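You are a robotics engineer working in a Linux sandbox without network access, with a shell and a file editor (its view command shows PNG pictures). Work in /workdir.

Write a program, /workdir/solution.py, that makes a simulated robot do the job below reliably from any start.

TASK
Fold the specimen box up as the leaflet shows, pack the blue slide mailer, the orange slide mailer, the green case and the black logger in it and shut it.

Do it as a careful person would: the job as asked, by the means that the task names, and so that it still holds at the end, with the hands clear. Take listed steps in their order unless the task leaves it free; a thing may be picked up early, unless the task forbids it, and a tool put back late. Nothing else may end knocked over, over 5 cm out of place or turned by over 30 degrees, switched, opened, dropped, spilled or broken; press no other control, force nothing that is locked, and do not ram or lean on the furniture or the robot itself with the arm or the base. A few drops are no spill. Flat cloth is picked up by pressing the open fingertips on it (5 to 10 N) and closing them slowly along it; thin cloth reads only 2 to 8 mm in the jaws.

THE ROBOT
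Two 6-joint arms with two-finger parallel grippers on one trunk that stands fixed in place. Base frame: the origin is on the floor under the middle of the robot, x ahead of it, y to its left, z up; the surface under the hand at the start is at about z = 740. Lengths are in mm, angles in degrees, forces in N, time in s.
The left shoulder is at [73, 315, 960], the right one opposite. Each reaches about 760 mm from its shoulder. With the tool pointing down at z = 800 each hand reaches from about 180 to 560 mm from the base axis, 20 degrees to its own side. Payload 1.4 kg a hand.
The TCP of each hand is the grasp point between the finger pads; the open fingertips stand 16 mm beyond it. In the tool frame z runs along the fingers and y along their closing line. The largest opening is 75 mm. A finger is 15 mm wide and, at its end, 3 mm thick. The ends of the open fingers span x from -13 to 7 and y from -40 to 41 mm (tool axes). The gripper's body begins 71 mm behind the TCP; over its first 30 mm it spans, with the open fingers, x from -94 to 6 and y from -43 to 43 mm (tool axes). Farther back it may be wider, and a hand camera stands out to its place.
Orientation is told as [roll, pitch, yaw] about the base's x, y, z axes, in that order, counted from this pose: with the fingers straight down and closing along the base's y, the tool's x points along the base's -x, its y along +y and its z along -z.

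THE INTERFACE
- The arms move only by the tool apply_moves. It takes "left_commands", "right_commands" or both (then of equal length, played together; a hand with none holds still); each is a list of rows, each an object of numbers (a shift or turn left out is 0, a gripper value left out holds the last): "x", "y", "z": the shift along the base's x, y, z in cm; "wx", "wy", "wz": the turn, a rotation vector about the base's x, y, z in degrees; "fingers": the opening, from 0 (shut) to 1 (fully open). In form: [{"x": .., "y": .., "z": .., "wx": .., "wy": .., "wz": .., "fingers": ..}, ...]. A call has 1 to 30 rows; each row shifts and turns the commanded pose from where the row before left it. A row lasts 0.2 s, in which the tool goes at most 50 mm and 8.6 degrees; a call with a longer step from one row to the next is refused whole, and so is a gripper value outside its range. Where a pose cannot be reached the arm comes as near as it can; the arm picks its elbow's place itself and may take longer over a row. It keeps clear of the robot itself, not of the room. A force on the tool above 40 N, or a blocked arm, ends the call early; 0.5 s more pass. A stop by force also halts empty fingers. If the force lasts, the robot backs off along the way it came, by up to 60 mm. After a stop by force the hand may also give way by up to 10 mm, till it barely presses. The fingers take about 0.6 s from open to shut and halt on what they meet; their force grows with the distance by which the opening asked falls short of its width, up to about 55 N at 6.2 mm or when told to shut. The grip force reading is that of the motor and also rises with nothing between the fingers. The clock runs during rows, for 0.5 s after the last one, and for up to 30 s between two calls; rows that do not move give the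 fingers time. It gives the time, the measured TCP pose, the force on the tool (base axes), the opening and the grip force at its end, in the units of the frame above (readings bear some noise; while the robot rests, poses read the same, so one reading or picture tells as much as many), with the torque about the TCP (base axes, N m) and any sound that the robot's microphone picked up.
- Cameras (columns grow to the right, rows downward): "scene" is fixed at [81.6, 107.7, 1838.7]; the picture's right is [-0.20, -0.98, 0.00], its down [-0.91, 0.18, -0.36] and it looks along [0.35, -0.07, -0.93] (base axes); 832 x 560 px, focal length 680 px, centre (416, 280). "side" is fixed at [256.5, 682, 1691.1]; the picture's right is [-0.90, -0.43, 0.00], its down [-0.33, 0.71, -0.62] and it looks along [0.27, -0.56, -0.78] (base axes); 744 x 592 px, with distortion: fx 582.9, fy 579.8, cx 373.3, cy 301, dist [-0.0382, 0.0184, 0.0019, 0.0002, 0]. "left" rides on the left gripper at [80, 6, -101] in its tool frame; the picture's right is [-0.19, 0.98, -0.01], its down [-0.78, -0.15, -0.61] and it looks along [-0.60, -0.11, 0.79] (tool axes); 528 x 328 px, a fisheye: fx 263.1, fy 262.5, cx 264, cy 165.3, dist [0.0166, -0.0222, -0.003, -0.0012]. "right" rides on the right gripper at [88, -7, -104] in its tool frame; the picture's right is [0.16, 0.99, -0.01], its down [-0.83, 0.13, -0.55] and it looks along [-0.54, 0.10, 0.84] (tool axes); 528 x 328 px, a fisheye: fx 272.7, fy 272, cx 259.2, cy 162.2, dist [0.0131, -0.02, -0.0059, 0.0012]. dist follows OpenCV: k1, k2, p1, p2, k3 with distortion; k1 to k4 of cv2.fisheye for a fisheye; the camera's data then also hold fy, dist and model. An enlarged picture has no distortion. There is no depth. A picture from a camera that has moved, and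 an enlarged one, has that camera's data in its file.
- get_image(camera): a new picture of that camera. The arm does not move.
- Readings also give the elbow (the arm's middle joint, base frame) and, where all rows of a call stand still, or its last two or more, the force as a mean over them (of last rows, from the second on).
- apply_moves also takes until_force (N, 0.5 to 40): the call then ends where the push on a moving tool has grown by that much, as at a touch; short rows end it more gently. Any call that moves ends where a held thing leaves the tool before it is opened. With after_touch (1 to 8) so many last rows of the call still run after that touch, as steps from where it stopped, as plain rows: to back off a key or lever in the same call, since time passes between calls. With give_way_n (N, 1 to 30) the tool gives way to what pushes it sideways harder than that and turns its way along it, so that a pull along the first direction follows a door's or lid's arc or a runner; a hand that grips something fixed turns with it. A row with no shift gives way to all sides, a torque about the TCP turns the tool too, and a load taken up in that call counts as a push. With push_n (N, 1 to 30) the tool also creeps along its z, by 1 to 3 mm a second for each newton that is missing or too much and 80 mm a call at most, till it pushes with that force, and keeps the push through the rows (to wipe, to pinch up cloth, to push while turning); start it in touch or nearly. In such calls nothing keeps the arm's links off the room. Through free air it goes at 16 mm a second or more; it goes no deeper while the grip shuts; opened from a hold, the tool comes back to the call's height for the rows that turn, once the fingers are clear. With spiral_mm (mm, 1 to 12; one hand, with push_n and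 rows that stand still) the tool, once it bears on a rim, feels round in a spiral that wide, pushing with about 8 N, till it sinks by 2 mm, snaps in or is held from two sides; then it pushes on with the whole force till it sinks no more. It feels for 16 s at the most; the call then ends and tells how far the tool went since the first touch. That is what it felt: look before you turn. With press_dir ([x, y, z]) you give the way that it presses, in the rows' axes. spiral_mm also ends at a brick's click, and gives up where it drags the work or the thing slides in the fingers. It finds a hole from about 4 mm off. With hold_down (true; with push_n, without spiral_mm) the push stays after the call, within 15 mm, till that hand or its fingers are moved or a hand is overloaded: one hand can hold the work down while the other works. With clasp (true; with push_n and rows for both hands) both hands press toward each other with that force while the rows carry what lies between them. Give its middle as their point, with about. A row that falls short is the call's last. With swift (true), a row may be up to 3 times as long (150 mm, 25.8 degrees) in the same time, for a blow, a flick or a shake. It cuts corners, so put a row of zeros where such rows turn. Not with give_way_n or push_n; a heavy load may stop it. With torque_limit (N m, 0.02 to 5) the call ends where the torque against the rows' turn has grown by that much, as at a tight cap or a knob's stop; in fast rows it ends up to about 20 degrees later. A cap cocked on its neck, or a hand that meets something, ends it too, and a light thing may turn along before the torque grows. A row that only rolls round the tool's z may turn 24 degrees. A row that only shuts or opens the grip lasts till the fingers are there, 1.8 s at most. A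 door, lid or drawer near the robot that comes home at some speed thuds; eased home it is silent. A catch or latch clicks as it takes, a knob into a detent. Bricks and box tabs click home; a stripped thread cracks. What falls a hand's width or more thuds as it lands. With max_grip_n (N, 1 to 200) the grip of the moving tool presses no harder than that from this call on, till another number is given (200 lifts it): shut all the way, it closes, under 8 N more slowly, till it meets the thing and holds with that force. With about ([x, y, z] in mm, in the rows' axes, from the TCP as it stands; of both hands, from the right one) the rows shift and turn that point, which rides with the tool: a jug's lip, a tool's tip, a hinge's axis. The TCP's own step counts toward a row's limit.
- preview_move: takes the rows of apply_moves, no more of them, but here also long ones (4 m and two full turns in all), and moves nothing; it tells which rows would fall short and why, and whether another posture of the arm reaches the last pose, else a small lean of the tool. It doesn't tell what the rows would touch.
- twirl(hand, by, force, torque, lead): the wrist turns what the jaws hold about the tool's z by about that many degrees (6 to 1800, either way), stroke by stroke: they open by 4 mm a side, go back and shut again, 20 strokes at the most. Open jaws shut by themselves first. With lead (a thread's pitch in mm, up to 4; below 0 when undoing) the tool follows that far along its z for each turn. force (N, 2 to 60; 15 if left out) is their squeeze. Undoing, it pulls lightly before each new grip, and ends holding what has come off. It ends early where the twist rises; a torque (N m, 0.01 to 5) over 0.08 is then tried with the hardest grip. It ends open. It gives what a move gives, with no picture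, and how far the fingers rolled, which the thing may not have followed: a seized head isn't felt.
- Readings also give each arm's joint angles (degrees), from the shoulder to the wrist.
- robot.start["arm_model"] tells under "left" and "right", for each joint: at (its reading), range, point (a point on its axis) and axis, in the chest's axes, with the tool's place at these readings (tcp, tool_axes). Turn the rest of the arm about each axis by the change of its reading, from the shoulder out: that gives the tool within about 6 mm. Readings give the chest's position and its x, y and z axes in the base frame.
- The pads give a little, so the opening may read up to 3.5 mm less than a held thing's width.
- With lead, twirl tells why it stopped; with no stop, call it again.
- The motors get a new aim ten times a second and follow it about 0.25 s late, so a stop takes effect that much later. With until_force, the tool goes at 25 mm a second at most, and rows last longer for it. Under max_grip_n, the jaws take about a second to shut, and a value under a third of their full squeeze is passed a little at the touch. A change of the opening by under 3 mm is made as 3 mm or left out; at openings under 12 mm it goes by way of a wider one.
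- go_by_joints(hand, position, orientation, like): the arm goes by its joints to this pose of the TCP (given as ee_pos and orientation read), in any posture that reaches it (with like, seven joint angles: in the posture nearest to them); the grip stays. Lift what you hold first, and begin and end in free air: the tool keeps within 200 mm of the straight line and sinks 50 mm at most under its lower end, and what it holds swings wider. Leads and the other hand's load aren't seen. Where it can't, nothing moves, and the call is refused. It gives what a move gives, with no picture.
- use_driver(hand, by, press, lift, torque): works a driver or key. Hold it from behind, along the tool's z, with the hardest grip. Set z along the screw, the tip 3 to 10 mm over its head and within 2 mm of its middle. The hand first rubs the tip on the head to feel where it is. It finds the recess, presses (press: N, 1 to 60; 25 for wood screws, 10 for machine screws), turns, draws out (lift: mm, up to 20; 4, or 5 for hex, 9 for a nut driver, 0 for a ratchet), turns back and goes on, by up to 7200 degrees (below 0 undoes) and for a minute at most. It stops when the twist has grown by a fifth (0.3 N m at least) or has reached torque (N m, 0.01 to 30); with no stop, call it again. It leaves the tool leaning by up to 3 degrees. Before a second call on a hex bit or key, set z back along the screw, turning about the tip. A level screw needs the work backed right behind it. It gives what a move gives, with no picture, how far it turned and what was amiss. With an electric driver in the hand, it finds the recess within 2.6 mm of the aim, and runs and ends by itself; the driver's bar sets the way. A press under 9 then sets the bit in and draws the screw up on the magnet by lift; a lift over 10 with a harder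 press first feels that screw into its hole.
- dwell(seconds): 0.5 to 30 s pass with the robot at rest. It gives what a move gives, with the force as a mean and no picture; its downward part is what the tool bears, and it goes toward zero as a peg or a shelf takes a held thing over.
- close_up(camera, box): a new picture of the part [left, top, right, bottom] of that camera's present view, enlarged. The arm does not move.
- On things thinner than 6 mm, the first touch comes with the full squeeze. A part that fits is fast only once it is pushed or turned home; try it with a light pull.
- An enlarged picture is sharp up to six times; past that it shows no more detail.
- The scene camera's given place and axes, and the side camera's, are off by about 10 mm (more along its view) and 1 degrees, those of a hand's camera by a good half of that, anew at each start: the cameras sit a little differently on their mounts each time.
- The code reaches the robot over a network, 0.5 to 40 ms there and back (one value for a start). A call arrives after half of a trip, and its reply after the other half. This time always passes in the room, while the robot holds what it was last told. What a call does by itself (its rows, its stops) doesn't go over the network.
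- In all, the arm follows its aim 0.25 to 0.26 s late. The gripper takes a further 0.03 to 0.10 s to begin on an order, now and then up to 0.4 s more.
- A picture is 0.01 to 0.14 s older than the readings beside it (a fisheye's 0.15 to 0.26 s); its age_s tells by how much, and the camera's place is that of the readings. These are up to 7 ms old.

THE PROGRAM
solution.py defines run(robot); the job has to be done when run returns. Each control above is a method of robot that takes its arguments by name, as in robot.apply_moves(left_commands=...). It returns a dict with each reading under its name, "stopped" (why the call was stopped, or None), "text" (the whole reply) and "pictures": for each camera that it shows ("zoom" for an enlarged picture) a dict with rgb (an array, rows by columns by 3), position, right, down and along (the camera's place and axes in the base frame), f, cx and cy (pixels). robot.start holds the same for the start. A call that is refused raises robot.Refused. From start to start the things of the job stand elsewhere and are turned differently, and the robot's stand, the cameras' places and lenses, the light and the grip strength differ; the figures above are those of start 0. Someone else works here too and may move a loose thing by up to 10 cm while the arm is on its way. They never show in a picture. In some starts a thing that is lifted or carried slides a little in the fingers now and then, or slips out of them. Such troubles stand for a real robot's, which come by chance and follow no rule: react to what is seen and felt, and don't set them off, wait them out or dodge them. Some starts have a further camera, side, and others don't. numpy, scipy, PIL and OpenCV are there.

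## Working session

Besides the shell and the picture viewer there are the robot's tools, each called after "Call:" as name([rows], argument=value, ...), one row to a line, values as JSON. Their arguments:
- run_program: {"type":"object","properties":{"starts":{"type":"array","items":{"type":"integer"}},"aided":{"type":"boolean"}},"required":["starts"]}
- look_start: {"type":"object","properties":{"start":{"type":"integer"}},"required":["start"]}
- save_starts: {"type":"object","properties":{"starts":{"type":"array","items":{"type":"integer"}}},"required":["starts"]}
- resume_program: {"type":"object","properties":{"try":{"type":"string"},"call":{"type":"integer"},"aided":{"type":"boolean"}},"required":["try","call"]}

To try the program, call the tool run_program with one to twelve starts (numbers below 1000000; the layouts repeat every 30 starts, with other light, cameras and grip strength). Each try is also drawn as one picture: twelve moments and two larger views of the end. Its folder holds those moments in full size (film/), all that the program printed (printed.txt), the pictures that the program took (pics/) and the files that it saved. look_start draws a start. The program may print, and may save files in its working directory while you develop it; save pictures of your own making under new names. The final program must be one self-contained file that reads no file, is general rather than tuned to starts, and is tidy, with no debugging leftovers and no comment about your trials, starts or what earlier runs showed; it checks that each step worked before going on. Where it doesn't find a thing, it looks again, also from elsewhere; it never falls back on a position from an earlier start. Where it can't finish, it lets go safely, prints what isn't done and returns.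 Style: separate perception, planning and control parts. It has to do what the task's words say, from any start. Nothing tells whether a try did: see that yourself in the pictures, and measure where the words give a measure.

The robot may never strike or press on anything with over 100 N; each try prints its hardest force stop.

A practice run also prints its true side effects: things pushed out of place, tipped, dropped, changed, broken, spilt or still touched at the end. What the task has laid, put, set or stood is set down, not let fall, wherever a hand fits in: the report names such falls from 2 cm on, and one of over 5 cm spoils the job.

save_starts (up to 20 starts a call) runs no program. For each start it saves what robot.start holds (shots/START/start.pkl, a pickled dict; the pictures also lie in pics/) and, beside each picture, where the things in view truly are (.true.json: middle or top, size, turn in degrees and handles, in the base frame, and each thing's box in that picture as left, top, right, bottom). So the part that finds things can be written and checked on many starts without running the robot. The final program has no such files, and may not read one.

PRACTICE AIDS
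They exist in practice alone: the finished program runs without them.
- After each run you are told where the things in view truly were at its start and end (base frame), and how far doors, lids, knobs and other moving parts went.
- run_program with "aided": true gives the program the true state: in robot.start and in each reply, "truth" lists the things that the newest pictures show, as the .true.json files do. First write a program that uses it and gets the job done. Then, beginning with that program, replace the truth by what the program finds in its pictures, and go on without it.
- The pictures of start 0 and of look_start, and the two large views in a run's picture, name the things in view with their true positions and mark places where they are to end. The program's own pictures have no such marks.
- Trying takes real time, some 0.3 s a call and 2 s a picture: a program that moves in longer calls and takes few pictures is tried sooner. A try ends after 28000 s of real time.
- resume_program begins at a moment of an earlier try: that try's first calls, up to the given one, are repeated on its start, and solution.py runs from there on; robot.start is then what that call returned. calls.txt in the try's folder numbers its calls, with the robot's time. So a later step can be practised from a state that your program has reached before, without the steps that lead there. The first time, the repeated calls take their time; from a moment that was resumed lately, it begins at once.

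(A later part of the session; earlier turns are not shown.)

```bash
cd /workdir && ls && ls src dev && cat src/a_geometry.py
```

```text
dev
pics
runs
shots
solution.py
src
start0
dev:
__pycache__
cal0.py
coll.py
dry.py
e016.py
e017.py
fit0.py
fitcoll.py
grip.py
kin.py
lib.py
m
mont.py
o
rect.py
rig.py
t1.py
top.py
util.py

src:
a_geometry.py
c_clearance.py
e_control.py
"""Folds the specimen box, packs the four items into it and shuts it.

Parts: geometry (arm and box models), perception, planning, control and the job itself.
Lengths are in mm, angles in degrees, forces in N.
"""
from collections import namedtuple

import cv2
import numpy as np
from scipy.ndimage import map_coordinates
from scipy.optimize import least_squares

# ======================================================================================
# Geometry: vectors, arm model
# ======================================================================================

HANDS = ('left', 'right')
SIDE = {'left': 1, 'right': -1}
U, V, W = np.eye(3)
TIP = np.array([0, 0, 17.0])                    # end of the shut fingers, tool frame
WRIST = np.array([-44.0, 0, -166.3])            # wrist centre, tool frame
UPPER_ARM, FOREARM, WRIST_LINK, ELBOW_CRANK = 264.0, 252.2, 74.0, 13.76
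JOINT_LOW = np.array([-148, -88, 2, -88, 2, -118.0])
JOINT_HIGH = np.array([173, 118, 175, 88, 178, 118.0])
JOINT_STIFFNESS = np.array([80, 80, 80, 10, 10, 10.0])      # N m / rad
FULL_OPENING = 75.0


class Trouble(Exception):
    """A step of the job did not work."""


def vec(*values):
    return np.array(values, float)


def unit(v):
    return np.asarray(v, float) / np.linalg.norm(v)


def cross(a, b):
    return np.array([a[1] * b[2] - a[2] * b[1], a[2] * b[0] - a[0] * b[2], a[0] * b[1] - a[1] * b[0]])


def sin(degrees):
    return np.sin(np.radians(degrees))


def cos(degrees):
    return np.cos(np.radians(degrees))


def heading(v):
    return np.degrees(np.arctan2(v[1], v[0]))


def wrap(degrees):
    return (degrees + 180) % 360 - 180


def rot(turn):
    """Rotation matrix of a rotation vector."""
    return cv2.Rodrigues(np.radians(np.asarray(turn, float)))[0]


def turn_of(R):
    """Rotation vector of a rotation matrix."""
    return np.degrees(cv2.Rodrigues(np.ascontiguousarray(R))[0].ravel())


def tool_axes(along, camera):
    """Tool orientation with the fingers along a direction and the camera toward another."""
    z = unit(along)
    x = unit(camera - z * (camera @ z))
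    return np.stack([x, cross(z, x), z], 1)


def read_pose(reply, hand):
    roll, pitch, yaw = reply[hand + '_orientation']
    R = rot(yaw * W) @ rot(pitch * V) @ rot(roll * U) @ np.diag([-1.0, 1, -1])
    return np.array(reply[hand + '_ee_pos'], float), R


def shoulder(hand):
    return vec(60, 300 * SIDE[hand], 960)


def inverse(hand, p, R):
    """Joint angles of a TCP pose, and how much room they leave (below 0: out of reach)."""
    s = SIDE[hand]
    d = p + R @ WRIST - shoulder(hand)
    azimuth = heading(d)
    out, across = vec(cos(azimuth), sin(azimuth), 0), vec(-sin(azimuth), cos(azimuth), 0)
    z = R[:, 2]
    pitch = (np.degrees(np.arctan2(z @ out, z[2])) + 30) % 360 - 30
    a, b = np.hypot(d[0], d[1]) - 20 - WRIST_LINK * sin(pitch), d[2] - WRIST_LINK * cos(pitch)
    span = np.hypot(a, b)
    bend = np.degrees(np.arccos(np.clip((span ** 2 - UPPER_ARM ** 2 - FOREARM ** 2) / (2 * UPPER_ARM * FOREARM), -1, 1)))
    q2 = np.degrees(np.arctan2(a, b) - np.arctan2(FOREARM * sin(bend), UPPER_ARM + FOREARM * cos(bend)))
    q3 = bend + ELBOW_CRANK
    q5 = 90 + s * np.degrees(np.arcsin(np.clip(z @ across, -1, 1)))
    t = R.T @ (sin(pitch) * W - cos(pitch) * out)
    q = vec(-s * azimuth, q2, q3, pitch - q2 - q3, q5, -s * np.degrees(np.arctan2(t[1], -t[0])))
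    return q, min((q - JOINT_LOW).min(), (JOINT_HIGH - q).min(), (UPPER_ARM + FOREARM - span) / 2)


Chain = namedtuple('Chain', 'p R points axes')


def forward(hand, q):
    """TCP pose, and a point and the axis of every joint."""
    s = SIDE[hand]
    out = vec(cos(q[0]), -s * sin(q[0]), 0)
    across = cross(W, out)

    def toward(pitch):
        return sin(pitch) * out + cos(pitch) * W

    pitch = q[1] + q[2] + q[3]
    root = shoulder(hand) + 20 * out
    elbow = root + UPPER_ARM * toward(q[1])
    cuff = elbow + FOREARM * toward(q[1] + q[2] - ELBOW_CRANK)
    wrist = cuff + WRIST_LINK * toward(pitch)
    z = sin(q[4]) * toward(pitch) - s * cos(q[4]) * across
    swing = toward(pitch - 90)
    x = -cos(q[5]) * swing + s * sin(q[5]) * cross(z, swing)
    R = np.stack([x, cross(z, x), z], 1)
    points = np.array([shoulder(hand), root, elbow, cuff, wrist, wrist])
    axes = np.array([-s * W, across, across, across, s * swing, -s * z])
    return Chain(wrist - R @ WRIST, R, points, axes)


class Aim(namedtuple('Aim', 'p R force torque')):
    """Where a tool truly is to be, and the force and torque (about the TCP) that it is to exert."""

    @staticmethod
    def of(point, R, at=TIP, force=(0, 0, 0)):
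        """The tool's point `at` lies at `point` and exerts `force`."""
        force = np.asarray(force, float)
        return Aim(point - R @ at, R, force, cross(R @ at, force))

    def point(self, at=TIP):
        return self.p + self.R @ at

    def shifted(self, shift):
        return self._replace(p=self.p + shift)

    def backed(self, distance):
        return self.pushing((0, 0, 0)).shifted(-distance * self.R[:, 2])

    def pushing(self, force, at=TIP):
        return Aim.of(self.point(at), self.R, at, force)

    def blend(self, other, k):
        R = rot(k * turn_of(other.R @ self.R.T)) @ self.R
        return Aim(self.p + k * (other.p - self.p), R, self.force + k * (other.force - self.force),
                   self.torque + k * (other.torque - self.torque))


def load_deflection(hand, q, aim):
    """How far the soft joints must be commanded past `q` to exert the aim's load."""
    chain = forward(hand, q)
    moments = np.cross(chain.p - chain.points, aim.force) + aim.torque
    return np.degrees((moments * chain.axes).sum(1) / 1000 / JOINT_STIFFNESS)


# ======================================================================================
# Geometry: box model
#
# Box frame: origin in the middle of the base, v toward the lid, w up, and u across, away from
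# the robot in the working pose. The box is symmetric, so this frame may be a mirrored one.
# ======================================================================================

CARD = 1.5                                      # half the card's thickness
Panel = namedtuple('Panel', 'parent hinge out outline')
SLOTS = [np.array([(31.8, -77.2), (31.8, -72.5), (69, -72.5), (69, -77.2)]) * (s, 1) for s in (1, -1)]


def build_panels():
    def symmetric(*half):
        return np.array(list(half) + [(-u, v) for u, v in half[::-1]], float)

    panels = {
        'base': Panel(None, 0 * U, U, symmetric((91.5, -81.5), (91.5, 81.5))),
        'front': Panel('base', -81.55 * V, -V, symmetric((92.8, -132.6), (92.8, -87.5), (91.5, -81.5))),
        'ridge': Panel('front', -132.6 * V, -V, symmetric((88.1, -139.4), (88.4, -132.6))),
        'inner': Panel('ridge', -139.4 * V, -V, symmetric(
            (32.7, -188.6), (35, -191.6), (65.7, -191.6), (68, -188.6), (85.5, -188.6), (88.1, -139.4))),
        'back': Panel('base', 81.55 * V, V, symmetric((91.5, 81.5), (91.4, 132.5))),
        'lid': Panel('back', 132.5 * V, V, symmetric((87.1, 132.5), (87.1, 139), (87.1, 279.2), (87.1, 285.5))),
        'flap': Panel('lid', 285.5 * V, V, symmetric((81, 285.5), (70.2, 328))),
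    }
    side = np.array([(91.5, -78.1), (142.3, -78.1), (142.3, 78.1), (91.5, 78.1)])
    ear = np.array([(94.9, 78.1), (140.2, 78.1), (140.2, 117.5), (130.1, 137.2), (94.9, 137.2)])
    wing = np.array([(87.1, 139), (96.2, 141.6), (103.2, 146.3), (112, 155.4), (121.3, 169.7), (129.4, 186.2),
                     (129.4, 262), (87.1, 279.2)])
    for name, s in (('far', 1), ('near', -1)):
        panels[name + ' side'] = Panel('base', 91.5 * s * U, s * U, side * (s, 1))
        panels[name + ' front ear'] = Panel(name + ' side', vec(91.5 * s, -78.1, 0), -V, ear * (s, -1))
        panels[name + ' back ear'] = Panel(name + ' side', vec(91.5 * s, 78.1, 0), V, ear * (s, 1))
        panels[name + ' wing'] = Panel('lid', 87.1 * s * U, s * U, wing * (s, 1))
    return panels


PANELS = build_panels()


class Box:
    """The pose of the box's base and the fold angle of every other panel."""

    def __init__(self, R, t, angles=None):
        self.R, self.t = R, t
        self.angles = dict.fromkeys(PANELS, 0.0) if angles is None else angles
        self._frames = {'base': (R, t)}

    def frame(self, name):
        """Map from the flat blank to the room for the points of a panel."""
        if name not in self._frames:
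            panel = PANELS[name]
            R, t = self.frame(panel.parent)
            fold = rot(self.angles[name] * cross(panel.out, W))
            self._frames[name] = R @ fold, t + R @ (panel.hinge - fold @ panel.hinge)
        return self._frames[name]

    def point(self, flat, name='base'):
        R, t = self.frame(name)
        return np.asarray(flat, float) @ R.T + t

    def way(self, flat, name='base'):
        return np.asarray(flat, float) @ self.frame(name)[0].T

    def local(self, point):
        return (point - self.t) @ self.R

    def folded(self, angles):
        return Box(self.R, self.t, {**self.angles, **angles})

    def moved(self, shift=0.0, turn=(0, 0, 0), about=None):
        """Turned about a point of the room (its own middle if none is given), then shifted."""
        about, R = self.t if about is None else about, rot(turn)
        return Box(R @ self.R, about + R @ (self.t - about) + shift, self.angles)

    def tipped(self, name, angle):
        """Turned about the crease of a panel that stays where it is, till that crease has this angle."""
        R, t = self.frame(name)
        flat = Box(np.eye(3), np.zeros(3), {**self.angles, name: angle})
        R1, t1 = flat.frame(name)
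        return Box(R @ R1.T, t - R @ R1.T @ t1, flat.angles)

    def aim(self, point, along, camera, name='base', force=(0, 0, 0), at=TIP):
        """An aim told in the flat coordinates of a panel."""
        R = tool_axes(self.way(along, name), self.way(camera, name))
        return Aim.of(self.point(point, name), R, at, self.way(force, name))
```

```bash
cd /workdir && cat src/c_clearance.py src/e_control.py dev/lib.py dev/dry.py
```

```text
# ======================================================================================
# Planning: clearances and paths through free air
# ======================================================================================

# Capsules (link, one end, other end, radius). Links: upper arm, forearm, wrist, hand, two fingers.
CAPSULES = [(0, (0, 0, 0), (264, 0, 0), 45), (1, (0, 0, 0), (15, 0, 55), 50), (1, (30, 0, 55), (252, 0, 0), 36),
            (2, (0, -15, 0), (0, 15, 0), 36), (2, (74, 0, 45), (74, 0, 75), 36), (2, (25, 0, 45), (50, 0, 70), 32),
            (3, (-44, 0, -166), (-44, 0, -95), 33), (3, (-80, 26, -76), (-8, 26, -76), 21),
            (3, (-80, -26, -76), (-8, -26, -76), 21), (3, (-14, 0, -115), (85, 0, -113), 10),
            (3, (95, 0, -112), (96, 0, -111), 22)]
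CAPSULES += [(link, *c) for link in (4, 5) for c in (
    ((0, 2, 14), (0, 12, -55), 8), ((-10, 3, 5), (-50, 10, -45), 8), ((-85, 10, -60), (0, 15, -58), 15))]
CAPSULE_LINK = np.array([c[0] for c in CAPSULES])
CAPSULE_ENDS = np.array([c[1:3] for c in CAPSULES], float)
CAPSULE_RADIUS = np.array([c[3] for c in CAPSULES], float)
FINGERS_FROM = 11
PLATE_MIDDLE, PLATE_HALF = vec(40, 0, 853), vec(122, 427, 42)       # the plate that carries the arms


def finger_skin():
    """Points on one finger, its pad at y = 0."""
    points = []
    for depth in np.arange(0, 55, 4.0):
        back, front, thick = -6 - 0.94 * depth, 6 + 0.1 * depth, 3 + 0.3 * depth
        points += [(x, y, 17 - depth) for x in np.linspace(back, front, 4) for y in (0, thick)]
    return np.array(points)


FINGER_SKIN = finger_skin()


def link_frames(hand, q, opening):
    chain = forward(hand, q)
    joints, across = chain.points[1:5], chain.axes[1]
    origins, frames = list(joints[:3]), []
    for a, b in zip(joints, joints[1:]):
        x = unit(b - a)
        frames.append(np.stack([x, across, cross(x, across)], 1))
    half = chain.R[:, 1] * opening / 2
    origins += [chain.p, chain.p + half, chain.p - half]
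    frames += [chain.R, chain.R, chain.R * vec(1, -1, 1)]
    return np.array(origins), np.array(frames)


class Posture:
    """The space that an arm takes up."""

    def __init__(self, hand, q, opening):
        origins, frames = link_frames(hand, q, opening)
        self.ends = origins[CAPSULE_LINK, None] + np.einsum('kij,knj->kni', frames[CAPSULE_LINK], CAPSULE_ENDS)
        self.fingers = np.vstack([FINGER_SKIN @ frames[k].T + origins[k] for k in (4, 5)])

    def balls(self, fine=False):
        """Centres and radii of balls that fill the arm; with `fine`, the fingers' true skin is used."""
        keep = np.arange(len(CAPSULES)) > 1
        if fine:
            keep[FINGERS_FROM:] = False
            keep[[-1, -4]] = True
        a, b = self.ends[keep, 0], self.ends[keep, 1]
        centres = (a + (b - a) * np.linspace(0, 1, 7)[:, None, None]).reshape(-1, 3)
        radii = np.tile(CAPSULE_RADIUS[keep], 7)
        if fine:
            return np.vstack([centres, self.fingers]), np.r_[radii, np.zeros(len(self.fingers))]
        return centres, radii

    def gap_to_arm(self, other):
        a, c = self.ends[:, None, 0], other.ends[None, :, 0]
        d1, d2, r = self.ends[:, None, 1] - a, other.ends[None, :, 1] - c, a - c
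        l1, l2, b = (d1 * d1).sum(-1), (d2 * d2).sum(-1), (d1 * d2).sum(-1)
        r1, r2 = (d1 * r).sum(-1), (d2 * r).sum(-1)
        s = np.clip((b * r2 - r1 * l2) / np.maximum(l1 * l2 - b * b, 1e-9), 0, 1)
        t = np.clip((b * s + r2) / l2, 0, 1)
        s = np.clip((b * t - r1) / l1, 0, 1)
        distance = np.linalg.norm(r + d1 * s[..., None] - d2 * t[..., None], axis=-1)
        return (distance - CAPSULE_RADIUS[:, None] - CAPSULE_RADIUS).min()

    def gap_to_block(self, middle, half, R=np.eye(3), fine=False):
        centres, radii = self.balls(fine)
        beyond = np.abs((centres - middle) @ R) - half
        return (np.linalg.norm(np.maximum(beyond, 0), axis=1) + np.minimum(beyond.max(1), 0) - radii).min()

    def gap_to_plate(self):
        return self.gap_to_block(PLATE_MIDDLE, PLATE_HALF)

    def gap_to_level(self, height):
        centres, radii = self.balls(fine=True)
        return (centres[:, 2] - radii).min() - height

    def gap_to_panel(self, box, name):
        low, high = PANELS[name].outline.min(0), PANELS[name].outline.max(0)
        middle = box.point([*(low + high) / 2, 0], name)
        return self.gap_to_block(middle, vec(*(high - low) / 2, CARD), box.frame(name)[0], fine=True)

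    def gap_to_box(self, box, but=()):
        return min(self.gap_to_panel(box, name) for name in PANELS if name not in but)
# ======================================================================================
# Control
# ======================================================================================

FRICTION_LAG = vec(0.35, 0.3, 0.35, 0.35, 0.4, 0.3)     # how far each joint trails its command
ROW_SHIFT, ROW_TURN, ROWS_PER_CALL = 45.0, 8.0, 30


class Arm:
    """Turns true aims into commands for one soft, slightly misread arm."""

    def __init__(self, hand, reply):
        self.hand = hand
        self.offsets = np.zeros(6)              # true joint angles minus read ones
        self.opening = reply[hand + '_grip_width']
        self.rebase(reply)

    def rebase(self, reply):
        """Takes the place where the arm stands as its aim."""
        self.sent = read_pose(reply, self.hand)
        self.lead = np.zeros(6)
        self.q = self.joints(reply)
        self.aim = Aim.of(*forward(self.hand, self.q)[:2], at=np.zeros(3))

    def joints(self, reply):
        return inverse(self.hand, *read_pose(reply, self.hand))[0] + self.offsets

    def command(self, aim):
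        """The commanded pose that brings the tool to an aim."""
        q, room = inverse(self.hand, aim.p, aim.R)
        if room < 0:
            raise Trouble(f'the {self.hand} hand cannot reach {aim.point().round()}')
        self.lead = np.clip(self.lead + 1.5 * (q - self.q), -FRICTION_LAG, FRICTION_LAG)
        self.q, self.aim = q, aim
        return forward(self.hand, q + load_deflection(self.hand, q, aim) + self.lead - self.offsets)[:2]

    def row(self, p, R):
        shift, turn = (p - self.sent[0]) / 10, turn_of(R @ self.sent[1].T)
        self.sent = p, R
        return dict(zip(('x', 'y', 'z', 'wx', 'wy', 'wz'), map(float, (*shift, *turn))))

    def posture(self):
        return Posture(self.hand, self.q, self.opening)


class Arms:
    """Moves both arms along aims and keeps the newest readings."""

    def __init__(self, robot):
        self.robot, self.reply = robot, robot.start
        self.arm = {hand: Arm(hand, self.reply) for hand in HANDS}

    def call(self, control, **arguments):
        reply = getattr(self.robot, control)(**arguments)
        if 'left_ee_pos' in reply:
            self.reply = reply
        return reply

    def aim(self, hand):
        return self.arm[hand].aim

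    def where(self, hand):
        """Where the tool truly is."""
        return Aim.of(*forward(hand, self.arm[hand].joints(self.reply))[:2], at=np.zeros(3))

    def width(self, hand):
        return self.reply[hand + '_grip_width']

    def force(self, hand):
        return np.array(self.reply[hand + '_contact_force'], float)

    def wait(self, seconds):
        while seconds > 0:
            self.call('dwell', seconds=float(np.clip(seconds, 0.5, 30)))
            seconds -= 30

    def grip(self, hand, opening, rest=4, **options):
        self.move({hand: []}, {hand: opening}, rest=rest, **options)

    def move(self, paths, openings=None, speed=100.0, turning=35.0, rest=1, **options):
        """Plays lists of aims, the hands' k-th aims together. An opening is a number, or a list with one per aim."""
        rows = {hand: [] for hand in paths}
        widths = {}
        for hand, width in (openings or {}).items():
            if np.ndim(width):
                widths[hand] = list(width)
            else:
                self.arm[hand].opening = width
        for k in range(max(len(path) for path in paths.values())):
            legs = {hand: (self.aim(hand), path[k] if k < len(path) else self.aim(hand)) for hand, path in paths.items()}
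            ramps = {hand: (self.arm[hand].opening, w[min(k, len(w) - 1)]) for hand, w in widths.items()}
            steps = max(self._steps(a, b, speed, turning) for a, b in legs.values())
            for i in range(1, steps + 1):
                for hand, (a, b) in ramps.items():
                    self.arm[hand].opening = a + (b - a) * i / steps
                self._add_rows(rows, {hand: a.blend(b, i / steps) for hand, (a, b) in legs.items()})
        for hand in rows:
            rows[hand] += [{'fingers': float(self.arm[hand].opening / FULL_OPENING)}] * rest
        self._send(rows, options)

    @staticmethod
    def _steps(a, b, speed, turning):
        seconds = max(np.linalg.norm(b.point() - a.point()) / speed, np.linalg.norm(turn_of(b.R @ a.R.T)) / turning,
                      np.linalg.norm(b.force - a.force) / 15)
        return max(1, int(np.ceil(seconds / 0.2 - 0.1)))

    def _add_rows(self, rows, aims):
        legs = {hand: (self.arm[hand].sent, self.arm[hand].command(aim)) for hand, aim in aims.items()}
        parts = max(max(np.linalg.norm(p1 - p0) / ROW_SHIFT, np.linalg.norm(turn_of(R1 @ R0.T)) / ROW_TURN)
                    for (p0, R0), (p1, R1) in legs.values())
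        parts = max(1, int(np.ceil(parts)))
        for hand, ((p0, R0), (p1, R1)) in legs.items():
            arm = self.arm[hand]
            for k in np.arange(1, parts + 1) / parts:
                row = arm.row(p0 + k * (p1 - p0), rot(k * turn_of(R1 @ R0.T)) @ R0)
                rows[hand].append({**row, 'fingers': float(arm.opening / FULL_OPENING)})

    def _send(self, rows, options):
        count = len(next(iter(rows.values())))
        for i in range(0, count, ROWS_PER_CALL):
            commands = {hand + '_commands': part[i:i + ROWS_PER_CALL] for hand, part in rows.items()}
            reply = self.call('apply_moves', **commands, **options)
            if reply['stopped'] or 'out of reach' in reply['text']:
                for hand in rows:
                    self.arm[hand].rebase(reply)
                raise Trouble('a move ended early: ' + (reply['stopped'] or 'out of reach'))
"""loads all src parts into one namespace"""
import glob
for _f in sorted(glob.glob('/workdir/src/*.py')): exec(compile(open(_f).read(),_f,'exec'),globals())
np.set_printoptions(precision=1,suppress=True,linewidth=200)
from lib import *
import pickle
def start_reply(s=0):
    return pickle.load(open(f'/workdir/shots/{s}/start.pkl','rb'))
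def boxblend(a,b,k):
    if a is b: return a
    w=turn_of(b.R@a.R.T); R=rot(w)
    if np.linalg.norm(w)<3: t=a.t+k*(b.t-a.t)
    else:
        ax=unit(w); d=b.t-R@a.t; dp=d-ax*(ax@d); c=np.linalg.lstsq(np.eye(3)-R,dp,rcond=1e-6)[0]; t=c+rot(k*w)@(a.t-c)+k*ax*(ax@d)
    return Box(rot(k*w)@a.R,t,{n:a.angles[n]+k*(b.angles[n]-a.angles[n]) for n in PANELS})
class DryArms(Arms):
    """kinematic check only"""
    def __init__(s,reply):
        class R: start=reply
        super().__init__(R); s.trace=[]; s.pend=[]; s.frames=[]; s.verbose=True
    def call(s,c,**k): return s.reply
    def where(s,h): return s.aim(h)
    def width(s,h): return max(s.arm[h].opening,2)
    def _add_rows(s,rows,aims):
        for h,a in aims.items():
            arm=s.arm[h]; arm.q,room=inverse(h,a.p,a.R); arm.aim=a; arm.room=room
        s.trace.append({h:(a.q,a.opening,getattr(a,'room',99)) for h,a in s.arm.items()})
    def move(s,*a,**k):
        s.flush(); s.before=s.job.box; super().move(*a,**k)
    def _send(s,rows,o):
        import inspect
        f=[x for x in inspect.stack()[2:] if x.function not in('move','grip','travel','<lambda>')]
        s.tag=f'{f[0].function}:{f[0].lineno}'+(f'<{f[1].function}:{f[1].lineno}' if len(f)>1 else ''); s.hands=list(rows)
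        s.trace.append({h:(a.q,a.opening,getattr(a,'room',99)) for h,a in s.arm.items()})
    def flush(s):
        T=s.trace; s.trace=[]
        if not T: return
        m={}
        def low(k,v,x=''):
            if v<m.get(k,(1e9,))[0]: m[k]=(v,x)
        for i,t in enumerate(T):
            b=boxblend(s.before,s.job.box,min(1,(i+1)/max(1,len(T)-1))); P={h:Posture(h,q,o) for h,(q,o,_) in t.items()}
            low('arms',P['left'].gap_to_arm(P['right'])-5)
            for h in HANDS:
                if h in s.hands:
                    low(h[0]+' room',t[h][2]-5,str(t[h][0].round())); low(h[0]+' plate',P[h].gap_to_plate()-10)
                    c,r=P[h].balls(True); low(h[0]+' table',(c[:,2]-r)[r>0].min()-s.job.table-8)
                c,r=P[h].balls(True); far=np.r_[np.ones((r>0).sum(),bool),np.tile(FINGER_SKIN[:,2]<-15,2)]
                for n in PANELS:
                    lo,hi=PANELS[n].outline.min(0),PANELS[n].outline.max(0); mid=b.point([*(lo+hi)/2,0],n)
                    be=np.abs((c-mid)@b.frame(n)[0])-vec(*(hi-lo)/2,CARD); d=np.linalg.norm(np.maximum(be,0),axis=1)+np.minimum(be.max(1),0)-r
                    low(f'{h[0]} {n}',d[far].min()-3,'body' if r[far][d[far].argmin()]>0 else 'fing')
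        bad={k:v for k,v in m.items() if v[0]<0}
        s.frames.append((s.tag,T[-1],s.job.box))
        if bad: print(len(s.frames)-1,s.tag,'|',', '.join(f'{k} {v[0]:.0f} {v[1]}' for k,v in bad.items()))
def draw(frames,path='/workdir/pics/m.png',cols=4,S=0.62):
    ims=[]
    for tag,t,b in frames:
        im=np.full((660,430,3),255,np.uint8)
        for k,f in enumerate((lambda P:np.stack([215-P[...,1]*S,330-(P[...,0]-130)*S],-1),lambda P:np.stack([215-P[...,1]*S,650-(P[...,2]-730)*S],-1))):
            for h,col in(('left',(200,120,0)),('right',(0,120,220))):
                P=Posture(h,*t[h][:2]); ov=im.copy()
                for e,r in list(zip(P.ends,CAPSULE_RADIUS))[2:FINGERS_FROM]: a,c=f(e).astype(int); cv2.line(ov,tuple(a),tuple(c),col,int(2*r*S))
                for g in np.split(P.fingers,2): cv2.fillConvexPoly(ov,cv2.convexHull(f(g).astype(np.int32)),(40,40,40))
                im=cv2.addWeighted(im,.6,ov,.4,0)
            for n,p in PANELS.items(): cv2.polylines(im,[f(b.point(np.c_[p.outline,np.zeros(len(p.outline))],n)).astype(np.int32)],True,(0,130,0),1,cv2.LINE_AA)
        cv2.line(im,(0,311),(430,311),(0,0,255),1); cv2.putText(im,tag,(4,12),0,.45,(0,0,0)); ims.append(im)
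    while len(ims)%cols: ims.append(0*im+255)
    cv2.imwrite(path,np.vstack([np.hstack(ims[i:i+cols]) for i in range(0,len(ims),cols)]))
```

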